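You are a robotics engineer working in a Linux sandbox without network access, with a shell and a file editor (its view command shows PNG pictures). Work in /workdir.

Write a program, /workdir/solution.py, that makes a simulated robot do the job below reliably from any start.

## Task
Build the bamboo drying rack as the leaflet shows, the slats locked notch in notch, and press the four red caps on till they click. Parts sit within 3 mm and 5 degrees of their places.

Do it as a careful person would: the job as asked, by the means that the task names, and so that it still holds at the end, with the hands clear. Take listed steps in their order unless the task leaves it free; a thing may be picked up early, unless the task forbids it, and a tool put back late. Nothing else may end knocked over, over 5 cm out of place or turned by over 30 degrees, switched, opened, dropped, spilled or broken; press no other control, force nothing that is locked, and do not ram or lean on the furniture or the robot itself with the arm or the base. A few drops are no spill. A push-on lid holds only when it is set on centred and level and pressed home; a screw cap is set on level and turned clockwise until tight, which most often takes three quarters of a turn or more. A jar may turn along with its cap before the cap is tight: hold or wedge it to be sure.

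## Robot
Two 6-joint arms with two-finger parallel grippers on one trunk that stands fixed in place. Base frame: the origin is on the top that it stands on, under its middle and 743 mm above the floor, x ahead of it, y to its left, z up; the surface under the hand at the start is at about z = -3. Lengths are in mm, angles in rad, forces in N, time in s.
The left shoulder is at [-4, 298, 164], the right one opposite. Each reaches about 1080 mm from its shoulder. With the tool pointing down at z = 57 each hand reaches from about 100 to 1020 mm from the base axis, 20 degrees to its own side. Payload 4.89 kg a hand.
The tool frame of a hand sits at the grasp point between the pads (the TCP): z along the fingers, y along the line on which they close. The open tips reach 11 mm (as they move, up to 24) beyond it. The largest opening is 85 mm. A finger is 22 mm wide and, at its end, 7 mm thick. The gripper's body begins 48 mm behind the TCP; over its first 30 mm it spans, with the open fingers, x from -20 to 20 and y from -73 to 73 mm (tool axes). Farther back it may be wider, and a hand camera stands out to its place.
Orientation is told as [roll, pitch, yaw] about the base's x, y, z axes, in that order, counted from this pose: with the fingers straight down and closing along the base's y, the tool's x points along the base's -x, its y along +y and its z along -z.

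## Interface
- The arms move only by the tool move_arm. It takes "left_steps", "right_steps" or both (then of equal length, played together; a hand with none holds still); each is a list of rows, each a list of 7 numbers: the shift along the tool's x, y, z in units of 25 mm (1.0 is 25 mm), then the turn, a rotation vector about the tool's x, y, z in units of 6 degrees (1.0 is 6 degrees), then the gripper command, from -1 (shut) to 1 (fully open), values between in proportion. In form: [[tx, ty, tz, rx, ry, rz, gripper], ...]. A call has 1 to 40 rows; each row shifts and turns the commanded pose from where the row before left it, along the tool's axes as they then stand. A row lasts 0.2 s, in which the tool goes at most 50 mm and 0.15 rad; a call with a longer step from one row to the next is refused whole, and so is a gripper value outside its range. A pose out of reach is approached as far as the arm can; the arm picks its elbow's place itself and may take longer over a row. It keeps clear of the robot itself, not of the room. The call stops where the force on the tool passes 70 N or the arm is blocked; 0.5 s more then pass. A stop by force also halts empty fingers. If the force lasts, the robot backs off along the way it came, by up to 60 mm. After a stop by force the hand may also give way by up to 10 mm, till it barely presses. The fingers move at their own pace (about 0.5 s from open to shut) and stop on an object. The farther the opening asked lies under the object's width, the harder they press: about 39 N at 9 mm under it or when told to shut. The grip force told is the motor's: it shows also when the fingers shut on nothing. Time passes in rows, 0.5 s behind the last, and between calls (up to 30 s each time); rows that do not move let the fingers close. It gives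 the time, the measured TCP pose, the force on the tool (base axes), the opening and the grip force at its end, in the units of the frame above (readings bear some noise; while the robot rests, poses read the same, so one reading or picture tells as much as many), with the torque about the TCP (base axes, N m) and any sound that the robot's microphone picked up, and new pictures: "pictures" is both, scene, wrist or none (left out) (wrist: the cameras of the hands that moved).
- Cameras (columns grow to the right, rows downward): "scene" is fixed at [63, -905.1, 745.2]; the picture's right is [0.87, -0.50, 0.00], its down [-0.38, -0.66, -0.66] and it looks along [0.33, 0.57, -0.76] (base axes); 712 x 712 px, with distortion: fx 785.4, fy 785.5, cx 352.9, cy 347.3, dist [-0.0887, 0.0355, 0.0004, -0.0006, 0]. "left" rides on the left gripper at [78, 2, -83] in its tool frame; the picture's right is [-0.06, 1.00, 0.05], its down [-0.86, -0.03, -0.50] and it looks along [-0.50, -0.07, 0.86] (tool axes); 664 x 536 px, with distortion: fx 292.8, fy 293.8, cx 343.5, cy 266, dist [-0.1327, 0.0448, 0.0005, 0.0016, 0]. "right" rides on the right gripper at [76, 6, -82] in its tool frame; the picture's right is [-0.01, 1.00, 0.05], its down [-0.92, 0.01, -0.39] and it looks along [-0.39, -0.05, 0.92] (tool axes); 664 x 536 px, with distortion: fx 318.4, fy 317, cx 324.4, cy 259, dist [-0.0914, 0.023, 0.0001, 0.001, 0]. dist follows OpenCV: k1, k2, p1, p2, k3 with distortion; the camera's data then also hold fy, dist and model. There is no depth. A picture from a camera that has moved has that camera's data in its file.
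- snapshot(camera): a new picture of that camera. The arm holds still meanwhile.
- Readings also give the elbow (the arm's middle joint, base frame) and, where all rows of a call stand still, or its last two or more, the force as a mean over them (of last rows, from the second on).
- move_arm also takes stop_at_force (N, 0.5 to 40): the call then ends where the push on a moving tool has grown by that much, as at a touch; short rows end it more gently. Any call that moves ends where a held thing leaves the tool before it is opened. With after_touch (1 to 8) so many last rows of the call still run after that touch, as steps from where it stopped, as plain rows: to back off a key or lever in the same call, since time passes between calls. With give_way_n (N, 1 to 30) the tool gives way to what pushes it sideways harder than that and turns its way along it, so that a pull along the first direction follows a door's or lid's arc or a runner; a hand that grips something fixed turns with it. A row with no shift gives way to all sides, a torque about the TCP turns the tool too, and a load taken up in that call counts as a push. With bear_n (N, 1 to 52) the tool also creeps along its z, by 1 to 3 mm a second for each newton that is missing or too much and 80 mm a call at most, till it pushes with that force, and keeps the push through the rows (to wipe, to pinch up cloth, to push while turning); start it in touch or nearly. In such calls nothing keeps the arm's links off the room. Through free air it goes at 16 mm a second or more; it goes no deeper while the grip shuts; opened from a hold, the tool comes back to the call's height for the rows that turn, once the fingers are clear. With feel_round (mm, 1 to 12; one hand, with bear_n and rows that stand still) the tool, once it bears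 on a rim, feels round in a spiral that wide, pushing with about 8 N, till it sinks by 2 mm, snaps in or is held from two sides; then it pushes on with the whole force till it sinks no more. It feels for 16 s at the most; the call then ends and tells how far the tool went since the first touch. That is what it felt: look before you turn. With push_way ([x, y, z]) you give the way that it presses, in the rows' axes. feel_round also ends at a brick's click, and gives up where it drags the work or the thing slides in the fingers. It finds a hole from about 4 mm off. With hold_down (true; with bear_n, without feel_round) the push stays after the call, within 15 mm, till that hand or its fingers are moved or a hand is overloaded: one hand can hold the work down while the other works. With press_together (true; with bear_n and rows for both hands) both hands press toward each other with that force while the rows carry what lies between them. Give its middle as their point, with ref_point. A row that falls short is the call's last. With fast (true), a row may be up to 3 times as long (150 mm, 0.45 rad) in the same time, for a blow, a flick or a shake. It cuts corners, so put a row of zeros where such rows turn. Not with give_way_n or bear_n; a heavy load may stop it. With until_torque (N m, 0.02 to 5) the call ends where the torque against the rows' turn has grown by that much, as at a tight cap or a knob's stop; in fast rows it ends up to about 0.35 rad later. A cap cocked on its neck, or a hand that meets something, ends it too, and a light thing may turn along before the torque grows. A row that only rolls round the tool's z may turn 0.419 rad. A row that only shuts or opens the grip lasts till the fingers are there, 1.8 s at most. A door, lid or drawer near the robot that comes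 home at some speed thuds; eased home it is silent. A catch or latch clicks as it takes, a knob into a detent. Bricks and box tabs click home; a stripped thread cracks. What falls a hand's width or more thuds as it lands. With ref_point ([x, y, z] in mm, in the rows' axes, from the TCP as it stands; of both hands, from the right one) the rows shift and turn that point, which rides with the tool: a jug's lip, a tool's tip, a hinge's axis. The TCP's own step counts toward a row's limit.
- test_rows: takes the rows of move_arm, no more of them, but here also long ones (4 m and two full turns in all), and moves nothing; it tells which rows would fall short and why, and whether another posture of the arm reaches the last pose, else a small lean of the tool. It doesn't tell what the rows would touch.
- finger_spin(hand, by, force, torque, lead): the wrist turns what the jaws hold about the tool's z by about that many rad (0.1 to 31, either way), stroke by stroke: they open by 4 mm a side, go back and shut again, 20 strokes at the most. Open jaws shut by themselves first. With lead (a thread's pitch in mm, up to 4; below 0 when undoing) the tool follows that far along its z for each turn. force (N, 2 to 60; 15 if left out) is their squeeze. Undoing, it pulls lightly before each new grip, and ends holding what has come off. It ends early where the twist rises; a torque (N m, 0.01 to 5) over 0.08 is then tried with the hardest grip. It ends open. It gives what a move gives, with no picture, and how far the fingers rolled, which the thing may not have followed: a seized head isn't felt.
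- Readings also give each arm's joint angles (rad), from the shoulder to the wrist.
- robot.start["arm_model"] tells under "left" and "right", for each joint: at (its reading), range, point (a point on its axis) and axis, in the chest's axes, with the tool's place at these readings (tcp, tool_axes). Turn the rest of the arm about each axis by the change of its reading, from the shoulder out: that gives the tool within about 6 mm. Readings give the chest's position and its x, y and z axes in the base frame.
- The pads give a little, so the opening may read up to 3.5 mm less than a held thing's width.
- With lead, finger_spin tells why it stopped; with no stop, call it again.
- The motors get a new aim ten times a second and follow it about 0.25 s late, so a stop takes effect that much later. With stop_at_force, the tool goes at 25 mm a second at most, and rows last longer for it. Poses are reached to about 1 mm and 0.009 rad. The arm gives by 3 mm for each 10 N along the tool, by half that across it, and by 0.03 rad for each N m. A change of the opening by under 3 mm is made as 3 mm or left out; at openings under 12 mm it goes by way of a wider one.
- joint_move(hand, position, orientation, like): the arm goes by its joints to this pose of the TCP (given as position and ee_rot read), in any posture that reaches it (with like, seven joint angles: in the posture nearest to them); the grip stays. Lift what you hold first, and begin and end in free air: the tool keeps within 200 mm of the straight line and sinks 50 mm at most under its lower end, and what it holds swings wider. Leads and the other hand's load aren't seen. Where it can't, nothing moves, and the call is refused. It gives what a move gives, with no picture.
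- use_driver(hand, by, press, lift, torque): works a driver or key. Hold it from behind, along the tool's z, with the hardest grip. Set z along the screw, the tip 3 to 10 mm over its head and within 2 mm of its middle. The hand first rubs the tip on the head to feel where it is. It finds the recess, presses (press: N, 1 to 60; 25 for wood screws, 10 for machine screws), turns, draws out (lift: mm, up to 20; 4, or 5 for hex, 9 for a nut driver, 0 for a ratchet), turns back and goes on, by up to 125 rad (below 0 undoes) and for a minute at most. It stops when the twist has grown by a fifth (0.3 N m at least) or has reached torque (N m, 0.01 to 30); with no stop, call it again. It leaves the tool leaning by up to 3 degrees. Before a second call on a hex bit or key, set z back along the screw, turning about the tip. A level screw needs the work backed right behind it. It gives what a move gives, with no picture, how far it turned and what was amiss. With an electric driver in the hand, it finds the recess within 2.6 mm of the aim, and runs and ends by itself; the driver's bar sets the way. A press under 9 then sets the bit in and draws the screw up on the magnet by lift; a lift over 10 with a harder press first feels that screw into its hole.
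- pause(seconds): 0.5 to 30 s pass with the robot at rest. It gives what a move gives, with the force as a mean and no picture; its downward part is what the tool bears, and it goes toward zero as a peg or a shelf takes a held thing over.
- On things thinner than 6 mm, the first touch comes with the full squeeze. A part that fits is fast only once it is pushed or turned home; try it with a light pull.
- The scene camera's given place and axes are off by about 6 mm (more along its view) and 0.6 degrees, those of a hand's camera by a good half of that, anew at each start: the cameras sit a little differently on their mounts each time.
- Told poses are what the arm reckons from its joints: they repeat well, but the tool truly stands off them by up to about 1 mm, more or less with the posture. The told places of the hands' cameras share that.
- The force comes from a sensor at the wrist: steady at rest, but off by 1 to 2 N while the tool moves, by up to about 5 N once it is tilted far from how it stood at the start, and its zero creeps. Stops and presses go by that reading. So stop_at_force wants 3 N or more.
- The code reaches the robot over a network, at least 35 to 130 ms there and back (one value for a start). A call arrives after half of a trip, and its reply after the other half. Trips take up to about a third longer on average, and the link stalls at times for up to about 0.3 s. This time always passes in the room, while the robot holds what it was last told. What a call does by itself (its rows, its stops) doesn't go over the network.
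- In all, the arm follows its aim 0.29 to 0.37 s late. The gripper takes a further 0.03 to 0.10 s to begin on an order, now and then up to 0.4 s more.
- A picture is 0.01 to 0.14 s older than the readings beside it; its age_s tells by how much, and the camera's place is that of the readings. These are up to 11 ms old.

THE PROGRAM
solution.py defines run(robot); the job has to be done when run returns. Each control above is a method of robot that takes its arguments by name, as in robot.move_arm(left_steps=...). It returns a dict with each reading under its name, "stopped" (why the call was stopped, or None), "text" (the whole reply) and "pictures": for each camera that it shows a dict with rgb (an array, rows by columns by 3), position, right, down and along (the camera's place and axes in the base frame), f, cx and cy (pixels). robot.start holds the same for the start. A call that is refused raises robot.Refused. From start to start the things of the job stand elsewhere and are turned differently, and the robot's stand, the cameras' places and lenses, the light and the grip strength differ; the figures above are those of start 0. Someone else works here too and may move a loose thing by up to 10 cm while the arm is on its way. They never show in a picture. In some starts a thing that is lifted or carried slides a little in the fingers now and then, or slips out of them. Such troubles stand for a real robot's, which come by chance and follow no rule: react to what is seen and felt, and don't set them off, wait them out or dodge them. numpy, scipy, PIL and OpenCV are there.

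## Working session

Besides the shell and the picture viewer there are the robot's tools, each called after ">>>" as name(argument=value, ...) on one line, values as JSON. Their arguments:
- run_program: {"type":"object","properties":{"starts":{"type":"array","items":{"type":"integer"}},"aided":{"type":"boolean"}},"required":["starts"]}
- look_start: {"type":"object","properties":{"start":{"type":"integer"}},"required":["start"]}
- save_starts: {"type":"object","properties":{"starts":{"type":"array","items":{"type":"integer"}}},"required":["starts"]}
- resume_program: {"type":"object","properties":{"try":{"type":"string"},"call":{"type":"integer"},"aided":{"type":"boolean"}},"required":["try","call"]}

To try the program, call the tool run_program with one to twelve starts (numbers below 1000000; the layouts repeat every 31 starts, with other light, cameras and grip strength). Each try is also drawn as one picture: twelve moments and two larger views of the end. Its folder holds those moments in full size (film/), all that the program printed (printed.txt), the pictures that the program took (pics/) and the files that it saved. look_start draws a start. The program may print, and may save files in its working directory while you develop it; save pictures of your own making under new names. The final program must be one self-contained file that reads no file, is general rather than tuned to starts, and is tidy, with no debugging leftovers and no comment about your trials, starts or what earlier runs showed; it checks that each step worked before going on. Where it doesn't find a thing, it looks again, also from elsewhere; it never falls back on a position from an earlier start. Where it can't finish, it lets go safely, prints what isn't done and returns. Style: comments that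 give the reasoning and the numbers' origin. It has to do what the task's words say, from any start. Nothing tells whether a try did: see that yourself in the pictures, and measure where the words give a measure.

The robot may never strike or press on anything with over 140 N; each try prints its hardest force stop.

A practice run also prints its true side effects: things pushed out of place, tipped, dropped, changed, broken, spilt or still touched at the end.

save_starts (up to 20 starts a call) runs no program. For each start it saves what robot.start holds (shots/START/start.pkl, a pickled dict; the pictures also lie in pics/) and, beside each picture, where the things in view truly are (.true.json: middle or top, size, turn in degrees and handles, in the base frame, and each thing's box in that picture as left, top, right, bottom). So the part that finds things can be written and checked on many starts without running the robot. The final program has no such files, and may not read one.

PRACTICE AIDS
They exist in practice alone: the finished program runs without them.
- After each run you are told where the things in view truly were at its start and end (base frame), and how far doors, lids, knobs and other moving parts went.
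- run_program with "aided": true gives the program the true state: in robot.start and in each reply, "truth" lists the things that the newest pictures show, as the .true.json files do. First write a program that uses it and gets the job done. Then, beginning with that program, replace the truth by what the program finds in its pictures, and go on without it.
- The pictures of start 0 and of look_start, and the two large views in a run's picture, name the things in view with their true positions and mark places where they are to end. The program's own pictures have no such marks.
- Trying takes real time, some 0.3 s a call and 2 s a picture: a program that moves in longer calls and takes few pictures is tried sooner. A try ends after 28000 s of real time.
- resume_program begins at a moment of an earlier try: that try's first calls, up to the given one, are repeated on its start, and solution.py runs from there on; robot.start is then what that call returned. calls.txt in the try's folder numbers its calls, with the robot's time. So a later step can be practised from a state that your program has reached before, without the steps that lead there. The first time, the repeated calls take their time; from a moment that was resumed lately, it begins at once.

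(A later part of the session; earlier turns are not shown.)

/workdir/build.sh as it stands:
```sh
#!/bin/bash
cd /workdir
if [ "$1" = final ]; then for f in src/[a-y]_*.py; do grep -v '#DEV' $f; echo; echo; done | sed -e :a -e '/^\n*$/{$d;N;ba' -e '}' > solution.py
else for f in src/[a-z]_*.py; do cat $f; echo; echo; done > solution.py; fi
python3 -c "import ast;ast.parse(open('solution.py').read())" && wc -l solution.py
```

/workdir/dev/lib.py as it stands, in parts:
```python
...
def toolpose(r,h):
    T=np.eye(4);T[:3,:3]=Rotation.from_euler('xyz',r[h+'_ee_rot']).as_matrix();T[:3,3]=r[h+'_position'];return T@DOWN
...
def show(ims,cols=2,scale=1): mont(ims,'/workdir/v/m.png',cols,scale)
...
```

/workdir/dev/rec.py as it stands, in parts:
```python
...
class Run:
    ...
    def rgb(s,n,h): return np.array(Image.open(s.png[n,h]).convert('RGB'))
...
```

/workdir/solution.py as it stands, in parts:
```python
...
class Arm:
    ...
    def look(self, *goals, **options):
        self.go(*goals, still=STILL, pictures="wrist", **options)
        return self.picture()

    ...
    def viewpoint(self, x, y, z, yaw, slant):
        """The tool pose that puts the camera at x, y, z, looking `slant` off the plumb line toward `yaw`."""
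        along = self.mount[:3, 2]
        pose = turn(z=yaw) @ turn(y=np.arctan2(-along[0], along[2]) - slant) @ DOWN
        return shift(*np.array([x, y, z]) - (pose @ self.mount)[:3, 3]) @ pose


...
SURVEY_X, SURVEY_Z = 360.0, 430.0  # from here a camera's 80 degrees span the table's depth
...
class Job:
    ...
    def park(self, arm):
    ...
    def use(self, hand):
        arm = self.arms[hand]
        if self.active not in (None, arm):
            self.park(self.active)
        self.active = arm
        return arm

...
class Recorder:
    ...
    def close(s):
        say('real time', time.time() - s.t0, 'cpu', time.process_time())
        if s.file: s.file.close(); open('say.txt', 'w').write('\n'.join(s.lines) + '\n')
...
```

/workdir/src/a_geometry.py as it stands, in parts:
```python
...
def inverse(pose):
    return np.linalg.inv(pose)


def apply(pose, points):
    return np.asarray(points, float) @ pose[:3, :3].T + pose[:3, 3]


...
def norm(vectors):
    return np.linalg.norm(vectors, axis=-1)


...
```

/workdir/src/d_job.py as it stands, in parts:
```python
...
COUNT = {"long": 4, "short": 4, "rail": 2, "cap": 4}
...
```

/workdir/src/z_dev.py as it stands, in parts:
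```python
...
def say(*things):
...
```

View /workdir/v/m.png

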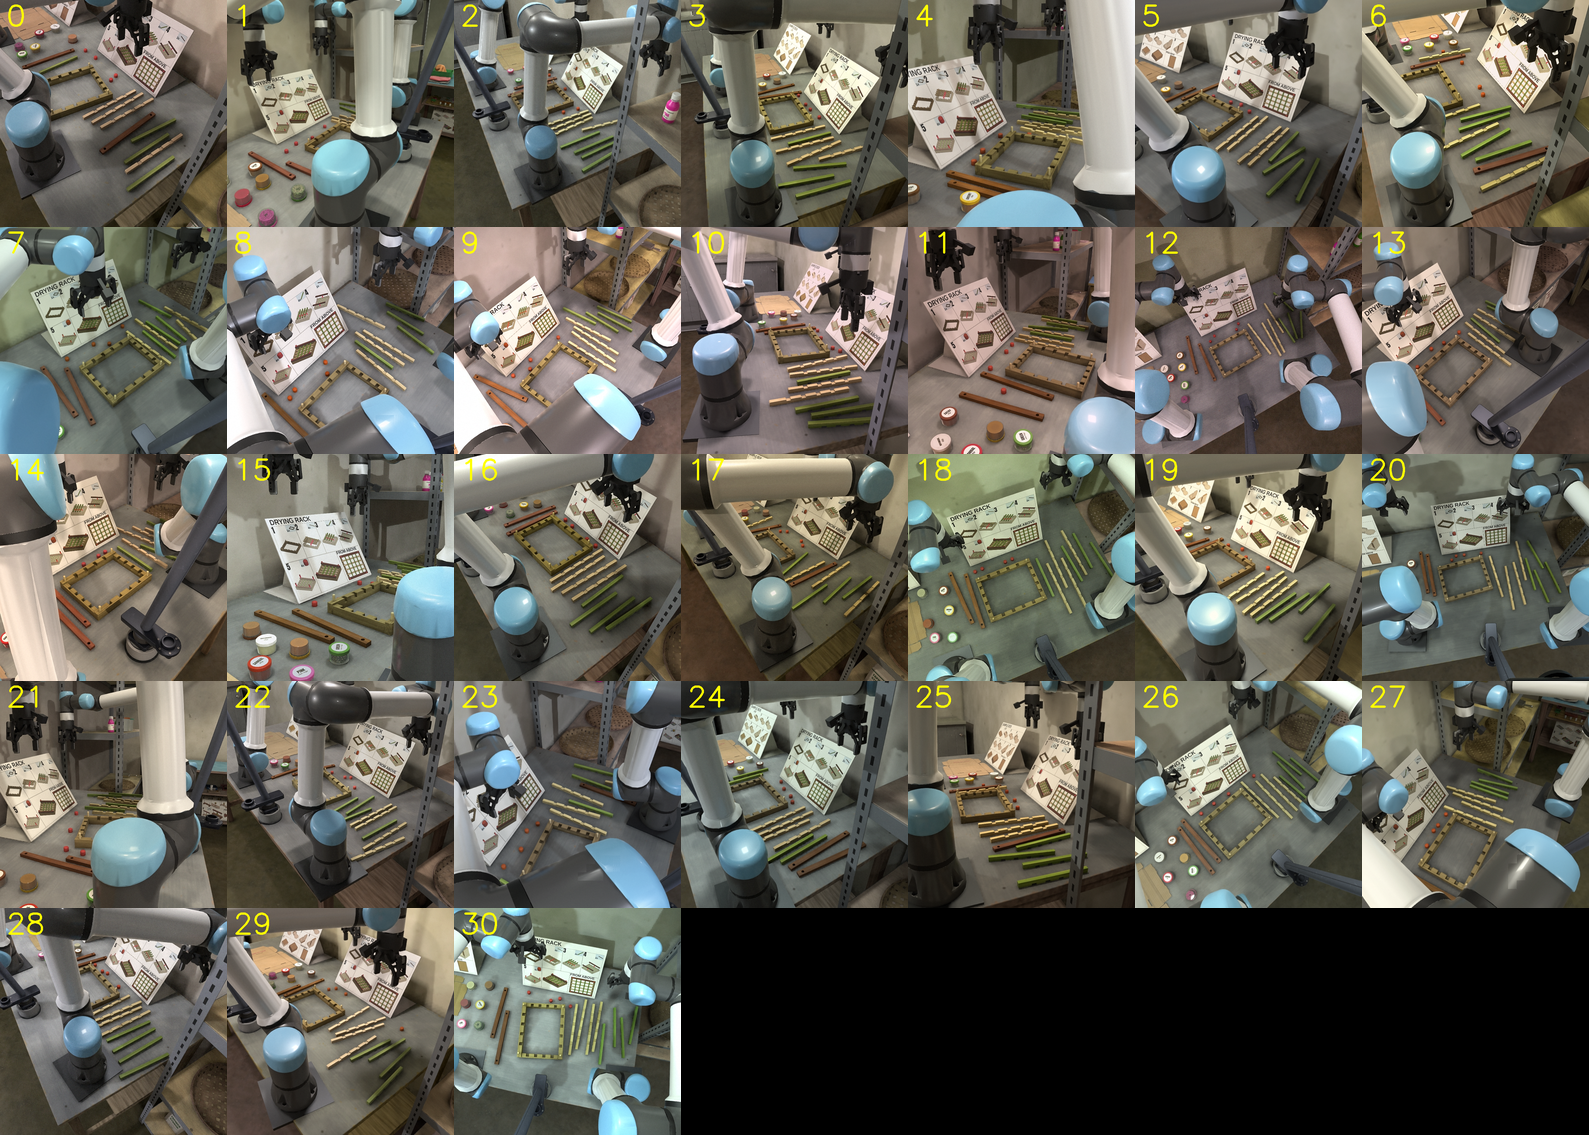

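```bash
cd /workdir/dev && cat > t7.py <<'E'
from rec import *
import re
for d in sorted(glob.glob('/workdir/runs/01[023]_*')):
    R=Run(d);out=[];pk=None
    for l in open(d+'/say.txt'):
        m=re.match(r'#(\d+)\s+(\w+) (.*)',l)
        if not m: continue
        n=int(m[1])
        if m[2] in COUNT: kind=m[2];h=m[3].split()[0]
        if m[2]=='part': pk=n
        if m[2]=='held':
            def rel(n,nt):
                T=toolpose(R.calls[nt][2],h);c=[t for t in R.calls[n][2].get('truth',[]) if TR.K.get(t['name'])==kind and 'centre' in t]
                if not c: return np.full(3,np.nan)
                t=min(c,key=lambda t:norm(np.array(t['centre'])-T[:3,3]));rel.t=t
                return apply(inverse(T),t['centre'])
            e=(rel(n,n)-rel(pk,pk+2))*[-1,1,-1]
            x=float(m[3].strip('[').split()[0])
            if abs(e).max()>1.2 or abs(x)>1: out.append('#%d %s true %s seen %.1f'%(n,kind,e.round(1),x))
            else: out.append('.')
    print(d[-11:],' '.join(out))
print(rel.t)
E
python3 t7.py
```

```text
/010_start1 . #51 long true [-0.2 -1.5  0.3] seen 0.7 .
/010_start2 #32 long true [-0.1  1.3 -0.7] seen 0.9 . . .
/010_start4 #32 long true [-0.9  2.2 -0.3] seen -0.2
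/010_start5 #32 long true [0.7 1.7 0.4] seen 0.6 . . . .
/012_start1 . . . #92 long true [-0.1 -0.3  0.7] seen 6.2 .
/012_start2 . .
/012_start4 . . . #85 long true [-0.1  1.2  0.2] seen 0.1 . . .
/012_start5 #32 long true [0.2 1.5 1.1] seen 0.1 . . . . . #143 short true [-0.  -0.3  0.3] seen -3.2 . #178 rail true [ 0.3 -1.2 -1.1] seen -0.0 . #216 cap true [-0.3 -0.4 -0.1] seen 1.2 . . .
/013_start0 #32 long true [0.8 1.9 0.1] seen -0.0 #52 long true [-0.1 -0.1 -2.4] seen 0.5 #69 long true [ 0.3  2.1 -0.3] seen -0.1 . #104 short true [-1.3  0.4 -2.6] seen 2.6 . #145 short true [ 0.8 -0.4 -0.7] seen 2.5
013_start10 #32 long true [0.4 0.4 1.3] seen 0.2 . #70 long true [69.9 45.8  0.4] seen 0.1 . . #126 short true [-0.1  0.1  0.3] seen 2.2
013_start13 #35 long true [-0.6  0.9 -0.1] seen -4.9
/013_start3 . . . #95 long true [-0.   1.8  0.6] seen 0.5 . .
/013_start6 #32 long true [-0.6 -1.3 -0.8] seen 0.1 #50 long true [0.1 1.4 0.2] seen 0.0 #70 long true [-0.1 -1.  -0.6] seen -4.7 . . . . . . #209 rail true [-0.4  1.7 -0.1] seen -0.0 #226 cap true [-0.3  1.3 -0.4] seen 0.8 . . .
/013_start7 .
/013_start8 . #49 long true [18.8 37.7  0.5] seen -0.2 . . . #119 short true [0.  1.2 0.6] seen 0.5 #136 short true [-1.2  0.8  0.1] seen -2.2
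/013_start9 #32 long true [-0.5 -2.  -0.1] seen -0.3 . . . #105 short true [0.1 0.1 0. ] seen -1.3 . #142 short true [-0.5  1.7 -0.2] seen 0.4 . . #199 rail true [-1.3  0.4  0.2] seen -0.2 #231 cap true [147.4 126.1 244.8] seen -0.8 #264 cap true [ -4.2 376.9 244.8] seen 0.3 #300 cap true [ 52.4  51.3 243.9] seen 0.1 #334 cap true [-110.2  -48.3  243.8] seen -0.1
{'name': 'peg cap', 'centre': [490.0, 210.0, 2.0], 'size': [19.0, 19.0, 17.0], 'yaw': 103.0, 'tilt': 0, 'foot_top_z': [-7.0, 10.0]}
```

```bash
cd /workdir/dev && python3 -c "
from rec import *
import re
for d in sorted(glob.glob('/workdir/runs/01[023]_*')):
    R=Run(d);out=[]
    for l in open(d+'/say.txt'):
        m=re.match(r'#(\d+)\s+(\w+) (.*)',l)
        if not m: continue
        n=int(m[1])
        if m[2] in COUNT: kind=m[2];h=m[3].split()[0]
        if m[2]=='held':
            T=toolpose(R.calls[n][2],h);c=[t for t in R.calls[n][2].get('truth',[]) if TR.K.get(t['name'])==kind and 'centre' in t]
            t=min(c,key=lambda t:norm(np.array(t['centre'])-T[:3,3]));out.append(t['tilt'])
    print(d[-11:],out)
"; grep -v 'trim\|part' ../runs/013_start0/say.txt | cut -c1-150 | head -60
```

```text
/010_start1 [1, 0, 0]
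/010_start2 [0, 0, 0, 0]
/010_start4 [0]
/010_start5 [0, 0, 0, 0, 0]
/012_start1 [1, 0, 0, 0, 0]
/012_start2 [0, 0]
/012_start4 [0, 0, 0, 0, 0, 1, 1]
/012_start5 [0, 0, 0, 0, 0, 0, 0, 0, 0, 0, 0, 0, 0, 1]
/013_start0 [0, 2, 1, 0, 3, 0, 0]
013_start10 [0, 0, 0, 0, 0, 0]
013_start13 [0]
/013_start3 [0, 0, 0, 0, 0, 1]
/013_start6 [0, 1, 0, 0, 0, 0, 0, 0, 0, 0, 0, 0, 0, 0]
/013_start7 [0]
/013_start8 [0, 1, 0, 0, 0, 0, 0]
/013_start9 [0, 0, 0, 0, 0, 0, 0, 0, 0, 1, 0, 0, 0, 0]
#20 calibrated [280.3 -171.3 -1.5] 0.91
#24 calibrated [280.2 -171.3 -2.7] 0.91 0.95
#24 loose [('long', [384.0, -307.0]), ('long', [422.0, -382.0]), ('long', [412.0, -580.0]), ('long', [404.0, -341.0]), ('long', [-110.0, 151.0]), ('sh
#27 long right -47.60 -0.00 [384.2 -306.7] 6.51 -2.12
#32   held [-0.0 0.5 -0.1 -0.4 -0.9 -2.3] 1.00 [0.2 0.2 0.6 2.9 10.3 1.6] 11.50
#32   frame [0.1 -0.6 -0.1 0.2 0.2 -0.3] 0.81 [0.0 0.1 0.1 1.4 1.1 0.6]
#38   inserted -0.37 [0.0 0.1 0.8] [-20.0 -180.0 20.0]
#43   proud -0.70 [-0.3 0.0 0.4]
#45   frame [-0.0 0.5 -0.2 -1.2 0.2 -0.5] 0.86 [0.1 0.0 0.1 1.2 1.0 0.5]
#47 long right -47.60 -0.00 [403.6 -340.5] 8.61 -2.17
#52   held [0.5 0.6 -0.1 -0.3 5.7 2.9] 1.00 [0.2 0.2 0.6 2.9 11.0 2.0] 11.50
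#52   frame [0.2 0.1 -0.3 -1.2 0.4 0.4] 0.82 [0.0 0.0 0.1 1.3 1.0 0.5]
#55   inserted 0.54 [-0.1 -0.4 0.6] [50.0 0.0 0.0]
#60   proud -0.40 [-0.3 -0.4 0.3]
#62   frame [-0.2 0.1 -0.3 -2.7 0.2 -0.3] 0.86 [0.0 0.0 0.1 1.2 1.0 0.4]
#64 long right -47.60 -0.00 [422.4 -381.8] 6.31 -2.16
#69   held [-0.1 0.3 -0.0 -0.4 0.9 -2.6] 1.00 [0.2 0.1 0.6 2.9 10.2 1.6] 11.50
#69   frame [0.3 -0.2 -0.3 -2.9 0.7 -0.0] 0.84 [0.0 0.0 0.1 1.1 1.1 0.4]
#72   inserted 0.05 [-0.1 0.3 0.3] [-40.0 -10.0 10.0]
#77   proud -0.40 [-0.4 0.1 0.9]
#79   frame [-0.1 0.3 -0.1 -1.5 -0.1 0.8] 0.89 [0.1 0.0 0.1 1.2 0.9 0.4]
#81 long right -47.60 -0.00 [412.0 -579.7] 6.37 -2.12
#86   held [0.2 0.2 -0.1 -0.3 -5.6 -2.6] 1.00 [0.2 0.2 0.7 2.9 10.2 1.8] 11.50
#86   frame [0.1 -0.1 -0.3 -2.3 -0.5 -0.2] 0.85 [0.0 0.1 0.1 1.2 1.0 0.5]
#90   inserted -0.08 [-1.1 -0.1 3.0] [-70.0 -280.0 -20.0]
#95   proud -0.40 [-0.1 0.7 0.8]
#97   frame [-0.1 0.2 -0.4 -1.2 -1.6 2.4] 0.88 [0.1 0.0 0.1 1.1 1.0 0.4]
#99 short right -38.08 -0.00 [292.2 27.7] 8.04 88.01
#104   held [2.6 0.5 0.0 -0.2 5.8 1.6] 0.89 [0.3 0.2 0.7 2.9 14.6 2.7] 11.50
#104   frame [0.3 -0.4 -0.1 0.7 0.0 1.1] 0.85 [0.1 0.1 0.1 1.2 0.9 0.5]
#108   inserted 10.52 [0.1 0.7 1.1] [-90.0 10.0 10.0]
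#110   inserted 0.82 [-1.2 -0.5 1.7] [220.0 -80.0 90.0]
#115   proud -0.52 [-0.4 0.1 0.7]
#117   frame [-0.9 0.7 -0.5 0.8 -1.8 -2.9] 0.83 [0.1 0.0 0.1 1.1 0.8 0.4]
#119 short right -38.08 -0.00 [462.6 -499.2] 1.08 87.91
#124   held [-0.5 0.2 -0.1 -0.2 -2.9 -1.5] 0.89 [0.2 0.2 0.7 2.9 14.1 2.6] 11.50
#124   frame [0.2 0.0 -0.3 0.8 -0.0 0.7] 0.83 [0.1 0.0 0.1 1.0 0.8 0.4]
#129   inserted 9.37 [0.0 0.8 0.2] [-40.0 -10.0 40.0]
#131   inserted -0.63 [-0.6 -0.2 0.1] [0.0 -90.0 -10.0]
#136   proud -0.42 [-0.2 0.1 0.9]
#138   frame [-0.5 -0.0 -0.4 1.2 -1.6 -0.9] 0.82 [0.0 0.0 0.1 1.1 0.9 0.4]
#140 short right -38.08 -0.00 [397.2 -552.3] 6.50 87.89
#145   held [2.5 0.2 -0.0 -0.3 -2.3 -1.6] 0.89 [0.3 0.2 0.7 2.9 15.0 2.9] 11.50
#145   frame [0.2 -0.2 -0.4 1.8 -1.8 -0.2] 0.83 [0.1 0.0 0.1 1.0 0.8 0.5]
#149   inserted 14.01 [-0.1 0.3 -0.1] [10.0 20.0 20.0]
#149 Traceback (most recent call last):
  File "solution.py", line 1002, in run
    job = Job(robot); job.build()  #DEV
                      ~~~~~~~~~^^
  File "solution.py", line 994, in build
    self.place(arm, held, seat)
    ~~~~~~~~~~^^^^^^^^^^^^^^^^^
  File "solution.py", line 959, in place

#156 real time 456.48 cpu 32.94
```

```bash
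cd /workdir/dev && python3 -c "
from rec import *
print({t['tilt'] for s in range(31) for t in TR.TT[s] if t['name'] in TR.K})
for d,a,b in (('013_start8',136,150),('013_start13',35,50)):
    R=Run(d)
    for n in range(a,b):
        nm,k,r=R.calls[n];h='left' if 'left_steps' in k else 'right'
        S=np.array(k[h+'_steps'])
        print(n,r['t'],len(S),(S[:,:3].sum(0)*25).round(1),r[h+'_position'],r[h+'_ee_rot'],r[h+'_force'],r[h+'_ft_torque'],r[h+'_gripper_width'],(r['stopped'] or '')[:110], [(t['name'],t['centre'],t['yaw'],t['tilt']) for t in r.get('truth',[]) if 'frame' in t['name']] if r['pictures'] else '')
"; grep -h 'held\|frame\|inserted' ../runs/013_start8/say.txt | tail -7 | cut -c1-130;  grep -h 'held\|frame\|inserted' ../runs/013_start13/say.txt | tail -7 | cut -c1-130
```

```text
{0}
136 330.5 27 [ 27.4 492.3 -74.5] [313.6, 59.2, 99.1] [-0.004, -0.01, 0.013] [0.3, 0.1, -0.3] [-0.04, 0.04, -0.03] 11.5  [('rack frame', [331.0, 35.0, 25.0], -89.0, 0)]
137 332.4 1 [16.8 -0.6 -0.1] [296.4, 58.2, 99.5] [-0.004, -0.01, 0.013] [1.1, -0.3, -1.0] [0.03, 0.17, -0.03] 11.5  
138 334.5 7 [ 0.2 -0.  36.7] [296.6, 58.5, 62.5] [-0.004, -0.01, 0.013] [0.2, -0.7, -0.3] [0.1, 0.06, -0.02] 11.5  
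139 338.9 25 [ 0.1 -0.  22.4] [296.6, 58.5, 49.0] [-0.004, -0.01, 0.013] [0.2, -0.9, 1.0] [0.1, 0.08, 0.0] 11.5 stopped in row 19 (right hand): the force on the tool changed by as much as was asked; the commanded pose now  
140 340.0 2 [ 1.6  0.  -0. ] [295.5, 58.6, 49.0] [-0.004, -0.012, 0.013] [3.0, -0.7, -0.2] [0.06, 0.1, -0.01] 11.5  
141 341.8 12 [0.1 0.  9.2] [295.4, 58.6, 48.9] [-0.004, -0.012, 0.013] [0.8, -0.3, 0.2] [0.06, 0.01, 0.0] 11.5 stopped in row 6 (right hand): the force on the tool changed by as much as was asked; the commanded pose now l 
142 342.9 2 [ 1.6  0.  -0. ] [294.6, 58.9, 49.1] [-0.004, -0.01, 0.013] [2.8, -0.7, 0.0] [0.05, 0.07, 0.01] 11.5  
143 344.6 12 [0.1 0.  9.1] [294.4, 58.7, 49.0] [-0.004, -0.012, 0.013] [1.2, -0.6, 0.5] [0.09, 0.07, -0.01] 11.5 stopped in row 6 (right hand): the force on the tool changed by as much as was asked; the commanded pose now l 
144 345.6 2 [ 1.6  0.  -0. ] [292.8, 58.8, 49.4] [-0.004, -0.01, 0.013] [2.9, -0.7, -0.1] [0.07, 0.07, 0.01] 11.5  
145 347.4 12 [0.1 0.  9.2] [292.7, 58.8, 49.2] [-0.004, -0.012, 0.013] [1.4, -0.2, 0.6] [0.05, 0.08, -0.01] 11.5 stopped in row 6 (right hand): the force on the tool changed by as much as was asked; the commanded pose now l 
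146 348.4 2 [ 1.6  0.  -0. ] [291.4, 58.7, 49.1] [-0.004, -0.01, 0.013] [2.6, -0.5, 0.4] [0.06, 0.05, 0.02] 11.5  
147 350.5 7 [  -2.    -0.7 -170.8] [291.1, 58.0, 219.6] [-0.002, -0.011, 0.014] [0.4, -0.3, -0.9] [0.03, 0.04, -0.02] 85.1  [('rack frame', [327.0, 35.0, 25.0], -89.0, 0)]
148 353.9 13 [  -7.3 -439.3 -129. ] [300.3, -380.9, 348.9] [0.007, 0.007, 0.0] [0.5, 0.2, -0.6] [-0.06, 0.07, -0.04] 85.1  
149 357.8 16 [ -7.4 -78.9  17.1] [361.0, 318.0, 335.2] [-0.003, 0.225, 1.565] [-0.5, 1.2, 0.3] [-0.14, -0.08, 0.0] 85.1  [('rack frame', [327.0, 35.0, 25.0], -89.0, 0)]
35 105.1 23 [-123.6   68.1 -166.5] [340.7, -108.3, 100.9] [-0.004, 0.553, 1.55] [-1.7, 0.0, -1.8] [-0.05, -0.27, 0.16] 11.7  [('rack frame', [283.0, -109.0, 23.0], -91.0, 0)]
36 106.4 1 [29.2  0.1 18.2] [340.1, -142.3, 100.4] [0.003, 0.546, 1.563] [-1.0, 0.6, -1.6] [-0.12, -0.18, 0.1] 11.7  
37 108.8 8 [-22.8  -0.   37.2] [340.4, -142.1, 57.0] [0.003, 0.546, 1.561] [-1.1, -0.1, -1.3] [-0.02, -0.21, 0.11] 11.7  
38 113.7 25 [-11.8  -0.   19.3] [340.3, -141.5, 42.0] [0.003, 0.546, 1.561] [-1.5, -0.1, -0.2] [0.12, -0.24, 0.13] 11.7 stopped in row 21 (right hand): the force on the tool changed by as much as was asked; the commanded pose now  
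39 114.9 2 [1.4 0.  0.8] [339.9, -143.4, 42.1] [0.002, 0.545, 1.56] [-0.5, 0.5, -1.5] [-0.05, -0.19, 0.1] 11.7  
40 116.5 11 [-4.3 -0.   7.2] [340.0, -143.3, 42.0] [0.004, 0.548, 1.56] [-0.9, 0.5, -0.9] [-0.09, -0.21, 0.06] 11.7 stopped in row 5 (right hand): the force on the tool changed by as much as was asked; the commanded pose now l 
41 117.7 2 [1.4 0.  0.8] [340.0, -144.7, 42.1] [0.004, 0.546, 1.56] [-1.0, 0.3, -1.1] [-0.06, -0.18, 0.1] 11.7  
42 119.4 11 [-4.4 -0.   7.1] [340.2, -144.6, 42.1] [0.004, 0.548, 1.56] [-0.8, 0.5, -0.9] [-0.12, -0.18, 0.08] 11.7 stopped in row 5 (right hand): the force on the tool changed by as much as was asked; the commanded pose now l 
43 120.6 2 [1.4 0.  0.8] [340.0, -146.2, 42.2] [0.004, 0.546, 1.56] [-1.0, 0.2, -1.4] [-0.07, -0.18, 0.09] 11.7  
44 122.2 11 [-4.4 -0.   7.2] [340.3, -146.1, 42.0] [0.003, 0.55, 1.558] [-0.8, 0.2, -0.3] [-0.11, -0.14, 0.02] 11.7 stopped in row 5 (right hand): the force on the tool changed by as much as was asked; the commanded pose now l 
45 123.4 2 [1.4 0.  0.8] [340.2, -147.6, 42.1] [0.003, 0.548, 1.56] [-0.6, 0.9, -0.5] [-0.09, -0.14, 0.01] 11.7  
46 125.6 7 [  93.     0.5 -151.7] [339.2, -148.9, 219.7] [0.002, 0.548, 1.562] [-0.8, 0.3, -1.5] [-0.08, -0.16, 0.08] 85.0  [('rack frame', [285.0, -109.0, 23.0], -91.0, 0)]
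47 130.3 19 [ 234.9 -114.9  -51.9] [299.6, -381.5, 348.9] [0.005, 0.0, 0.002] [-0.3, 0.7, 0.0] [-0.1, -0.04, 0.02] 85.0  
48 134.2 16 [ -9.6 -71.9  18.1] [359.9, 324.5, 334.6] [0.004, 0.166, 1.569] [-0.5, -0.3, 0.4] [0.06, -0.09, 0.0] 85.0  [('rack frame', [285.0, -109.0, 23.0], -91.0, 0)]
49 137.9 14 [  2.5  72.3 -18.7] [299.6, 378.7, 351.9] [-0.002, 0.005, -0.002] [0.0, -0.3, -0.4] [0.03, 0.01, 0.0] 85.0  
#136   held [-2.2 0.5 -0.1 0.3 -0.2 -1.8] 1.00 [0.2 0.1 0.6 2.9 9.4 1.9] 11.50
#136   frame [-0.0 -0.2 0.4 0.2 -0.4 0.2] 0.85 [0.0 0.0 0.1 1.0 0.7 0.4]
#139   inserted 6.17 [0.2 -0.9 1.0] [100.0 80.0 0.0]
#141   inserted 6.07 [0.8 -0.3 0.2] [60.0 10.0 0.0]
#143   inserted 6.17 [1.2 -0.6 0.5] [90.0 70.0 -10.0]
#145   inserted 6.37 [1.4 -0.2 0.6] [50.0 80.0 -10.0]
    self.place(arm, held, seat)
#35   held [-4.9 0.1 0.1 -0.0 7.5 -8.5] 0.96 [1.0 0.2 0.7 3.0 14.4 1.9] 11.70
#35   frame [-0.0 0.5 0.2 0.4 0.6 1.4] 0.79 [0.1 0.1 0.1 1.6 1.4 1.0]
#38   inserted 5.37 [-1.5 -0.1 -0.2] [120.0 -240.0 130.0]
#40   inserted 5.37 [-0.9 0.5 -0.9] [-90.0 -210.0 60.0]
#42   inserted 5.47 [-0.8 0.5 -0.9] [-120.0 -180.0 80.0]
#44   inserted 5.37 [-0.8 0.2 -0.3] [-110.0 -140.0 20.0]
    self.place(arm, held, seat)
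```

```bash
cd /workdir && cp -r src src_v1 && ./build.sh && cat >> solution.py <<'E'
def run(robot):
    robot = Recorder(robot)
    job = Job(robot)
    for arm in job.arms.values(): job.park(arm)
    arm = job.use('right')
    for x, y, s in ((360, -40, 13), (360, -260, 5), (450, -260, -35), (360, -260, -35), (270, -260, -35)):
        arm.look(arm.viewpoint(x, y, SURVEY_Z, np.pi / 2, np.radians(s)))
    robot.close()
E
```

```text
1043 solution.py
```

>>> run_program(starts=[96,113,117,120,106,94,107,93], aided=true)

```text
start 96: the program ran to its end; ended at 19 s after 7 calls; force stops 0; side effects: none; picture: runs/014_start96/film.png
truly, at the start (base frame, mm): rack frame middle [302.0, 33.0, 27.0], turned -91.0 degrees; long slat middle [318.0, -142.0, 7.0], turned -1.0 degrees; short slat middle [348.0, -196.0, 7.0], turned 180.0 degrees; long slat middle [461.0, -326.0, 7.0], turned -2.0 degrees; short slat middle [316.0, -354.0, 7.0], turned -15.0 degrees; long slat middle [314.0, -226.0, 7.0], turned -2.0 degrees; short slat middle [240.0, -398.0, 7.0], turned -9.0 degrees; long slat middle [333.0, -282.0, 7.0], turned 8.0 degrees; short slat middle [283.0, -451.0, 7.0], turned -4.0 degrees; top rail middle [338.0, 295.0, 5.0], turned 8.0 degrees; top rail middle [341.0, 216.0, 5.0], turned -4.0 degrees; peg cap middle [447.0, 172.0, 7.0], turned 102.0 degrees; peg cap middle [446.0, 67.0, 7.0], turned 109.0 degrees; peg cap middle [449.0, 13.0, 7.0], turned -21.0 degrees; peg cap middle [461.0, -67.0, 7.0], turned -152.0 degrees; leaflet middle [588.0, -7.0, 132.0], turned -91.0 degrees
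truly, at the end (base frame, mm): rack frame middle [302.0, 33.0, 27.0], turned -91.0 degrees; long slat middle [318.0, -142.0, 7.0], turned -1.0 degrees; short slat middle [348.0, -196.0, 7.0], turned 180.0 degrees; long slat middle [461.0, -326.0, 7.0], turned -2.0 degrees; short slat middle [316.0, -354.0, 7.0], turned -15.0 degrees; long slat middle [314.0, -226.0, 7.0], turned -2.0 degrees; short slat middle [240.0, -398.0, 7.0], turned -9.0 degrees; long slat middle [333.0, -282.0, 7.0], turned 8.0 degrees; short slat middle [283.0, -451.0, 7.0], turned -4.0 degrees; top rail middle [338.0, 295.0, 5.0], turned 8.0 degrees; top rail middle [341.0, 216.0, 5.0], turned -4.0 degrees; peg cap middle [447.0, 172.0, 7.0], turned 102.0 degrees; peg cap middle [446.0, 67.0, 7.0], turned 109.0 degrees; peg cap middle [449.0, 13.0, 7.0], turned -21.0 degrees; peg cap middle [461.0, -67.0, 7.0], turned -152.0 degrees; chutney middle [275.0, 348.0, 15.0], turned -118.0 degrees

start 113: the program ran to its end; ended at 18 s after 7 calls; force stops 0; side effects: none; picture: runs/014_start113/film.png
truly, at the start (base frame, mm): rack frame middle [336.0, 126.0, 18.0], turned -75.0 degrees; long slat middle [350.0, -50.0, -1.0], turned 13.0 degrees; short slat middle [356.0, -249.0, -1.0], turned 9.0 degrees; long slat middle [280.0, -121.0, -1.0], turned 5.0 degrees; short slat middle [281.0, -302.0, -1.0], turned 15.0 degrees; long slat middle [305.0, -178.0, -1.0], turned 9.0 degrees; short slat middle [479.0, -295.0, -1.0], turned 20.0 degrees; long slat middle [444.0, -205.0, -1.0], turned 6.0 degrees; short slat middle [331.0, -377.0, -1.0], turned 16.0 degrees; top rail middle [389.0, 362.0, -3.0], turned 14.0 degrees; top rail middle [371.0, 321.0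, -3.0], turned 13.0 degrees; peg cap middle [457.0, 203.0, -1.0], turned 34.0 degrees; peg cap middle [483.0, 177.0, -1.0], turned 108.0 degrees; peg cap middle [489.0, 129.0, -1.0], turned 119.0 degrees; peg cap middle [497.0, 28.0, -1.0], turned 72.0 degrees; leaflet middle [622.0, 70.0, 124.0], turned -81.0 degrees
truly, at the end (base frame, mm): rack frame middle [336.0, 126.0, 18.0], turned -75.0 degrees; long slat middle [350.0, -50.0, -1.0], turned 13.0 degrees; short slat middle [356.0, -249.0, -1.0], turned 9.0 degrees; long slat middle [280.0, -121.0, -1.0], turned 5.0 degrees; short slat middle [281.0, -302.0, -1.0], turned 15.0 degrees; long slat middle [305.0, -178.0, -1.0], turned 9.0 degrees; short slat middle [479.0, -295.0, -1.0], turned 20.0 degrees; long slat middle [444.0, -205.0, -1.0], turned 6.0 degrees; short slat middle [331.0, -377.0, -1.0], turned 16.0 degrees; top rail middle [389.0, 362.0, -3.0], turned 14.0 degrees; top rail middle [371.0, 321.0, -3.0], turned 13.0 degrees; peg cap middle [457.0, 203.0, -1.0], turned 34.0 degrees; peg cap middle [483.0, 177.0, -1.0], turned 108.0 degrees; peg cap middle [489.0, 129.0, -1.0], turned 119.0 degrees; peg cap middle [497.0, 28.0, -1.0], turned 72.0 degrees; chutney middle [334.0, 425.0, 7.0], turned -94.0 degrees

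start 117: the program ran to its end; ended at 18 s after 7 calls; force stops 0; side effects: none; picture: runs/014_start117/film.png
truly, at the start (base frame, mm): rack frame middle [221.0, 81.0, 22.0], turned -85.0 degrees; long slat middle [275.0, -118.0, 1.0], turned 9.0 degrees; short slat middle [248.0, -292.0, 1.0], turned 11.0 degrees; long slat middle [289.0, -160.0, 1.0], turned 7.0 degrees; short slat middle [293.0, -319.0, 1.0], turned 10.0 degrees; long slat middle [248.0, -198.0, 1.0], turned 5.0 degrees; short slat middle [288.0, 338.0, 1.0], turned -177.0 degrees; long slat middle [327.0, -248.0, 1.0], turned 9.0 degrees; short slat middle [239.0, 292.0, 1.0], turned 4.0 degrees; top rail middle [363.0, -406.0, -1.0], turned -179.0 degrees; top rail middle [347.0, -347.0, -1.0], turned -170.0 degrees; peg cap middle [409.0, 172.0, 1.0], turned 111.0 degrees; peg cap middle [393.0, 98.0, 1.0], turned 141.0 degrees; peg cap middle [381.0, -29.0, 1.0], turned 152.0 degrees; peg cap middle [395.0, 19.0, 1.0], turned -31.0 degrees; leaflet middle [543.0, 38.0, 126.0], turned -85.0 degrees
truly, at the end (base frame, mm): rack frame middle [221.0, 81.0, 22.0], turned -85.0 degrees; long slat middle [275.0, -118.0, 1.0], turned 9.0 degrees; short slat middle [248.0, -292.0, 1.0], turned 11.0 degrees; long slat middle [289.0, -160.0, 1.0], turned 7.0 degrees; short slat middle [293.0, -319.0, 1.0], turned 10.0 degrees; long slat middle [248.0, -198.0, 1.0], turned 5.0 degrees; short slat middle [288.0, 338.0, 1.0], turned -177.0 degrees; long slat middle [327.0, -248.0, 1.0], turned 9.0 degrees; short slat middle [239.0, 292.0, 1.0], turned 4.0 degrees; top rail middle [363.0, -406.0, -1.0], turned -179.0 degrees; top rail middle [347.0, -347.0, -1.0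], turned -170.0 degrees; peg cap middle [409.0, 172.0, 1.0], turned 111.0 degrees; peg cap middle [393.0, 98.0, 1.0], turned 141.0 degrees; peg cap middle [381.0, -29.0, 1.0], turned 152.0 degrees; peg cap middle [395.0, 19.0, 1.0], turned -31.0 degrees; chutney middle [241.0, 397.0, 9.0], turned -88.0 degrees

start 120: the program ran to its end; ended at 18 s after 7 calls; force stops 0; side effects: none; picture: runs/014_start120/film.png
truly, at the start (base frame, mm): rack frame middle [322.0, 91.0, 20.0], turned -84.0 degrees; long slat middle [389.0, -80.0, -1.0], turned 10.0 degrees; short slat middle [391.0, -265.0, -1.0], turned 9.0 degrees; long slat middle [331.0, -149.0, -1.0], turned 8.0 degrees; short slat middle [401.0, -294.0, -1.0], turned 10.0 degrees; long slat middle [406.0, -176.0, -1.0], turned 10.0 degrees; short slat middle [377.0, -343.0, -1.0], turned 17.0 degrees; long slat middle [462.0, -199.0, -1.0], turned 13.0 degrees; short slat middle [424.0, -388.0, -1.0], turned 5.0 degrees; top rail middle [376.0, 338.0, -4.0], turned 9.0 degrees; top rail middle [325.0, 286.0, -4.0], turned 7.0 degrees; peg cap middle [457.0, 158.0, -1.0], turned -87.0 degrees; peg cap middle [492.0, -25.0, -1.0], turned 154.0 degrees; peg cap middle [482.0, 81.0, -1.0], turned 87.0 degrees; peg cap middle [484.0, 46.0, -1.0], turned 114.0 degrees; leaflet middle [627.0, 85.0, 123.0], turned -82.0 degrees
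truly, at the end (base frame, mm): rack frame middle [322.0, 91.0, 20.0], turned -84.0 degrees; long slat middle [389.0, -80.0, -1.0], turned 10.0 degrees; short slat middle [391.0, -265.0, -1.0], turned 9.0 degrees; long slat middle [331.0, -149.0, -1.0], turned 8.0 degrees; short slat middle [401.0, -294.0, -1.0], turned 10.0 degrees; long slat middle [406.0, -176.0, -1.0], turned 10.0 degrees; short slat middle [377.0, -343.0, -1.0], turned 17.0 degrees; long slat middle [462.0, -199.0, -1.0], turned 13.0 degrees; short slat middle [424.0, -388.0, -1.0], turned 5.0 degrees; top rail middle [376.0, 338.0, -4.0], turned 9.0 degrees; top rail middle [325.0, 286.0, -4.0], turned 7.0 degrees; peg cap middle [457.0, 158.0, -1.0], turned -87.0 degrees; peg cap middle [492.0, -25.0, -1.0], turned 154.0 degrees; peg cap middle [482.0, 81.0, -1.0], turned 87.0 degrees; peg cap middle [484.0, 46.0, -1.0], turned 114.0 degrees; chutney middle [321.0, 405.0, 5.0], turned 97.0 degrees

start 106: the program ran to its end; ended at 18 s after 7 calls; force stops 0; side effects: none; picture: runs/014_start106/film.png
truly, at the start (base frame, mm): rack frame middle [283.0, -109.0, 23.0], turned -91.0 degrees; long slat middle [233.0, -293.0, 3.0], turned -4.0 degrees; short slat middle [317.0, -372.0, 3.0], turned 171.0 degrees; long slat middle [291.0, -332.0, 3.0], turned -6.0 degrees; short slat middle [306.0, -519.0, 3.0], turned 5.0 degrees; long slat middle [302.0, -465.0, 3.0], turned 3.0 degrees; short slat middle [337.0, -546.0, 3.0], turned 6.0 degrees; long slat middle [295.0, -414.0, 3.0], turned -2.0 degrees; short slat middle [151.0, -612.0, 3.0], turned -9.0 degrees; top rail middle [343.0, 149.0, 2.0], turned 5.0 degrees; top rail middle [288.0, 80.0, 2.0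], turned 174.0 degrees; peg cap middle [418.0, -14.0, 3.0], turned 68.0 degrees; peg cap middle [442.0, -123.0, 3.0], turned -172.0 degrees; peg cap middle [407.0, -281.0, 3.0], turned -44.0 degrees; peg cap middle [420.0, -186.0, 3.0], turned 73.0 degrees; leaflet middle [564.0, -173.0, 128.0], turned -91.0 degrees
truly, at the end (base frame, mm): rack frame middle [283.0, -109.0, 23.0], turned -91.0 degrees; long slat middle [233.0, -293.0, 3.0], turned -4.0 degrees; short slat middle [317.0, -372.0, 3.0], turned 171.0 degrees; long slat middle [291.0, -332.0, 3.0], turned -6.0 degrees; short slat middle [306.0, -519.0, 3.0], turned 5.0 degrees; long slat middle [302.0, -465.0, 3.0], turned 3.0 degrees; short slat middle [337.0, -546.0, 3.0], turned 6.0 degrees; long slat middle [295.0, -414.0, 3.0], turned -2.0 degrees; short slat middle [151.0, -612.0, 3.0], turned -9.0 degrees; top rail middle [343.0, 149.0, 2.0], turned 5.0 degrees; top rail middle [288.0, 80.0, 2.0], turned 174.0 degrees; peg cap middle [418.0, -14.0, 3.0], turned 68.0 degrees; peg cap middle [442.0, -123.0, 3.0], turned -172.0 degrees; peg cap middle [407.0, -281.0, 3.0], turned -44.0 degrees; peg cap middle [420.0, -186.0, 3.0], turned 73.0 degrees; sambal middle [293.0, 295.0, 11.0], turned -105.0 degrees

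start 94: the program ran to its end; ended at 18 s after 7 calls; force stops 0; side effects: none; picture: runs/014_start94/film.png
truly, at the start (base frame, mm): rack frame middle [242.0, 23.0, 19.0], turned -97.0 degrees; long slat middle [275.0, -159.0, 0.0], turned -5.0 degrees; short slat middle [359.0, -349.0, 0.0], turned -21.0 degrees; long slat middle [292.0, -193.0, 0.0], turned -7.0 degrees; short slat middle [234.0, -367.0, 0.0], turned -2.0 degrees; long slat middle [264.0, -236.0, 0.0], turned -7.0 degrees; short slat middle [240.0, -411.0, 0.0], turned -6.0 degrees; long slat middle [205.0, -275.0, 0.0], turned -7.0 degrees; short slat middle [390.0, -452.0, 0.0], turned 0.0 degrees; top rail middle [418.0, 289.0, -2.0], turned 171.0 degrees; top rail middle [234.0, 261.0, -2.0], turned -5.0 degrees; peg cap middle [420.0, 189.0, 0.0], turned 52.0 degrees; peg cap middle [422.0, 120.0, 0.0], turned -126.0 degrees; peg cap middle [386.0, 44.0, 0.0], turned 95.0 degrees; peg cap middle [396.0, -89.0, 0.0], turned 145.0 degrees; leaflet middle [565.0, -59.0, 125.0], turned -97.0 degrees
truly, at the end (base frame, mm): rack frame middle [242.0, 23.0, 19.0], turned -97.0 degrees; long slat middle [275.0, -159.0, 0.0], turned -5.0 degrees; short slat middle [359.0, -349.0, 0.0], turned -21.0 degrees; long slat middle [292.0, -193.0, 0.0], turned -7.0 degrees; short slat middle [234.0, -367.0, 0.0], turned -2.0 degrees; long slat middle [264.0, -236.0, 0.0], turned -7.0 degrees; short slat middle [240.0, -411.0, 0.0], turned -6.0 degrees; long slat middle [205.0, -275.0, 0.0], turned -7.0 degrees; short slat middle [390.0, -452.0, 0.0], turned 0.0 degrees; top rail middle [418.0, 289.0, -2.0], turned 171.0 degrees; top rail middle [234.0, 261.0, -2.0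], turned -5.0 degrees; peg cap middle [420.0, 189.0, 0.0], turned 52.0 degrees; peg cap middle [422.0, 120.0, 0.0], turned -126.0 degrees; peg cap middle [386.0, 44.0, 0.0], turned 95.0 degrees; peg cap middle [396.0, -89.0, 0.0], turned 145.0 degrees; chutney middle [361.0, 379.0, 9.0], turned -109.0 degrees

start 107: the program ran to its end; ended at 19 s after 7 calls; force stops 0; side effects: none; picture: runs/014_start107/film.png
truly, at the start (base frame, mm): rack frame middle [276.0, -103.0, 23.0], turned -90.0 degrees; long slat middle [293.0, -521.0, 3.0], turned -172.0 degrees; short slat middle [244.0, -400.0, 3.0], turned -167.0 degrees; long slat middle [305.0, -348.0, 3.0], turned -1.0 degrees; short slat middle [305.0, -288.0, 3.0], turned 178.0 degrees; long slat middle [346.0, -473.0, 3.0], turned -177.0 degrees; short slat middle [359.0, -560.0, 3.0], turned 0.0 degrees; long slat middle [400.0, -417.0, 3.0], turned 9.0 degrees; short slat middle [326.0, -627.0, 3.0], turned -3.0 degrees; top rail middle [239.0, 115.0, 1.0], turned 0.0 degrees; top rail middle [309.0, 71.0, 1.0], turned -1.0 degrees; peg cap middle [278.0, 150.0, 3.0], turned -78.0 degrees; peg cap middle [422.0, -106.0, 3.0], turned 6.0 degrees; peg cap middle [422.0, -188.0, 3.0], turned 11.0 degrees; peg cap middle [423.0, -228.0, 3.0], turned -141.0 degrees; leaflet middle [564.0, -157.0, 128.0], turned -88.0 degrees
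truly, at the end (base frame, mm): rack frame middle [276.0, -103.0, 23.0], turned -90.0 degrees; long slat middle [293.0, -521.0, 3.0], turned -172.0 degrees; short slat middle [244.0, -400.0, 3.0], turned -167.0 degrees; long slat middle [305.0, -348.0, 3.0], turned -1.0 degrees; short slat middle [305.0, -288.0, 3.0], turned 178.0 degrees; long slat middle [346.0, -473.0, 3.0], turned -177.0 degrees; short slat middle [359.0, -560.0, 3.0], turned 0.0 degrees; long slat middle [400.0, -417.0, 3.0], turned 9.0 degrees; short slat middle [326.0, -627.0, 3.0], turned -3.0 degrees; top rail middle [239.0, 115.0, 1.0], turned 0.0 degrees; top rail middle [309.0, 71.0, 1.0], turned -1.0 degrees; peg cap middle [278.0, 150.0, 3.0], turned -78.0 degrees; peg cap middle [422.0, -106.0, 3.0], turned 6.0 degrees; peg cap middle [422.0, -188.0, 3.0], turned 11.0 degrees; peg cap middle [423.0, -228.0, 3.0], turned -141.0 degrees; sambal middle [294.0, 294.0, 12.0], turned -75.0 degrees

start 93: the program ran to its end; ended at 18 s after 7 calls; force stops 0; side effects: none; picture: runs/014_start93/film.png
truly, at the start (base frame, mm): rack frame middle [280.0, -171.0, 24.0], turned -2.0 degrees; long slat middle [385.0, -307.0, 5.0], turned 6.0 degrees; short slat middle [355.0, -639.0, 5.0], turned 7.0 degrees; long slat middle [403.0, -341.0, 5.0], turned 9.0 degrees; short slat middle [462.0, -501.0, 5.0], turned 1.0 degrees; long slat middle [422.0, -383.0, 5.0], turned -174.0 degrees; short slat middle [396.0, -554.0, 5.0], turned 6.0 degrees; long slat middle [411.0, -581.0, 5.0], turned -174.0 degrees; short slat middle [292.0, 28.0, 5.0], turned 8.0 degrees; top rail middle [269.0, 101.0, 3.0], turned 3.0 degrees; top rail middle [379.0, -460.0, 3.0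], turned 12.0 degrees; peg cap middle [468.0, -6.0, 5.0], turned 154.0 degrees; peg cap middle [451.0, 73.0, 5.0], turned -23.0 degrees; peg cap middle [489.0, -167.0, 5.0], turned 97.0 degrees; peg cap middle [456.0, -182.0, 5.0], turned -144.0 degrees; leaflet middle [631.0, -142.0, 130.0], turned -82.0 degrees
truly, at the end (base frame, mm): rack frame middle [280.0, -171.0, 24.0], turned -2.0 degrees; long slat middle [385.0, -307.0, 5.0], turned 6.0 degrees; short slat middle [355.0, -639.0, 5.0], turned 7.0 degrees; long slat middle [403.0, -341.0, 5.0], turned 9.0 degrees; short slat middle [462.0, -501.0, 5.0], turned 1.0 degrees; long slat middle [422.0, -383.0, 5.0], turned -174.0 degrees; short slat middle [396.0, -554.0, 5.0], turned 6.0 degrees; long slat middle [411.0, -581.0, 5.0], turned -174.0 degrees; short slat middle [292.0, 28.0, 5.0], turned 8.0 degrees; top rail middle [269.0, 101.0, 3.0], turned 3.0 degrees; top rail middle [379.0, -460.0, 3.0], turned 12.0 degrees; peg cap middle [468.0, -6.0, 5.0], turned 154.0 degrees; peg cap middle [451.0, 73.0, 5.0], turned -23.0 degrees; peg cap middle [489.0, -167.0, 5.0], turned 97.0 degrees; peg cap middle [456.0, -182.0, 5.0], turned -144.0 degrees; sambal middle [293.0, 318.0, 12.0], turned -119.0 degrees
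```

```bash
cd /workdir/dev && python3 -c "
from rec import *
ims=[]
for s in (96,117,106,93):
    R=Run('014_start%d'%s)
    ims+=[np.ascontiguousarray(R.rgb(n,'right')) for n in (5,6,7)]
show(ims,3,0.7)
"
```

```text
(no output)
```

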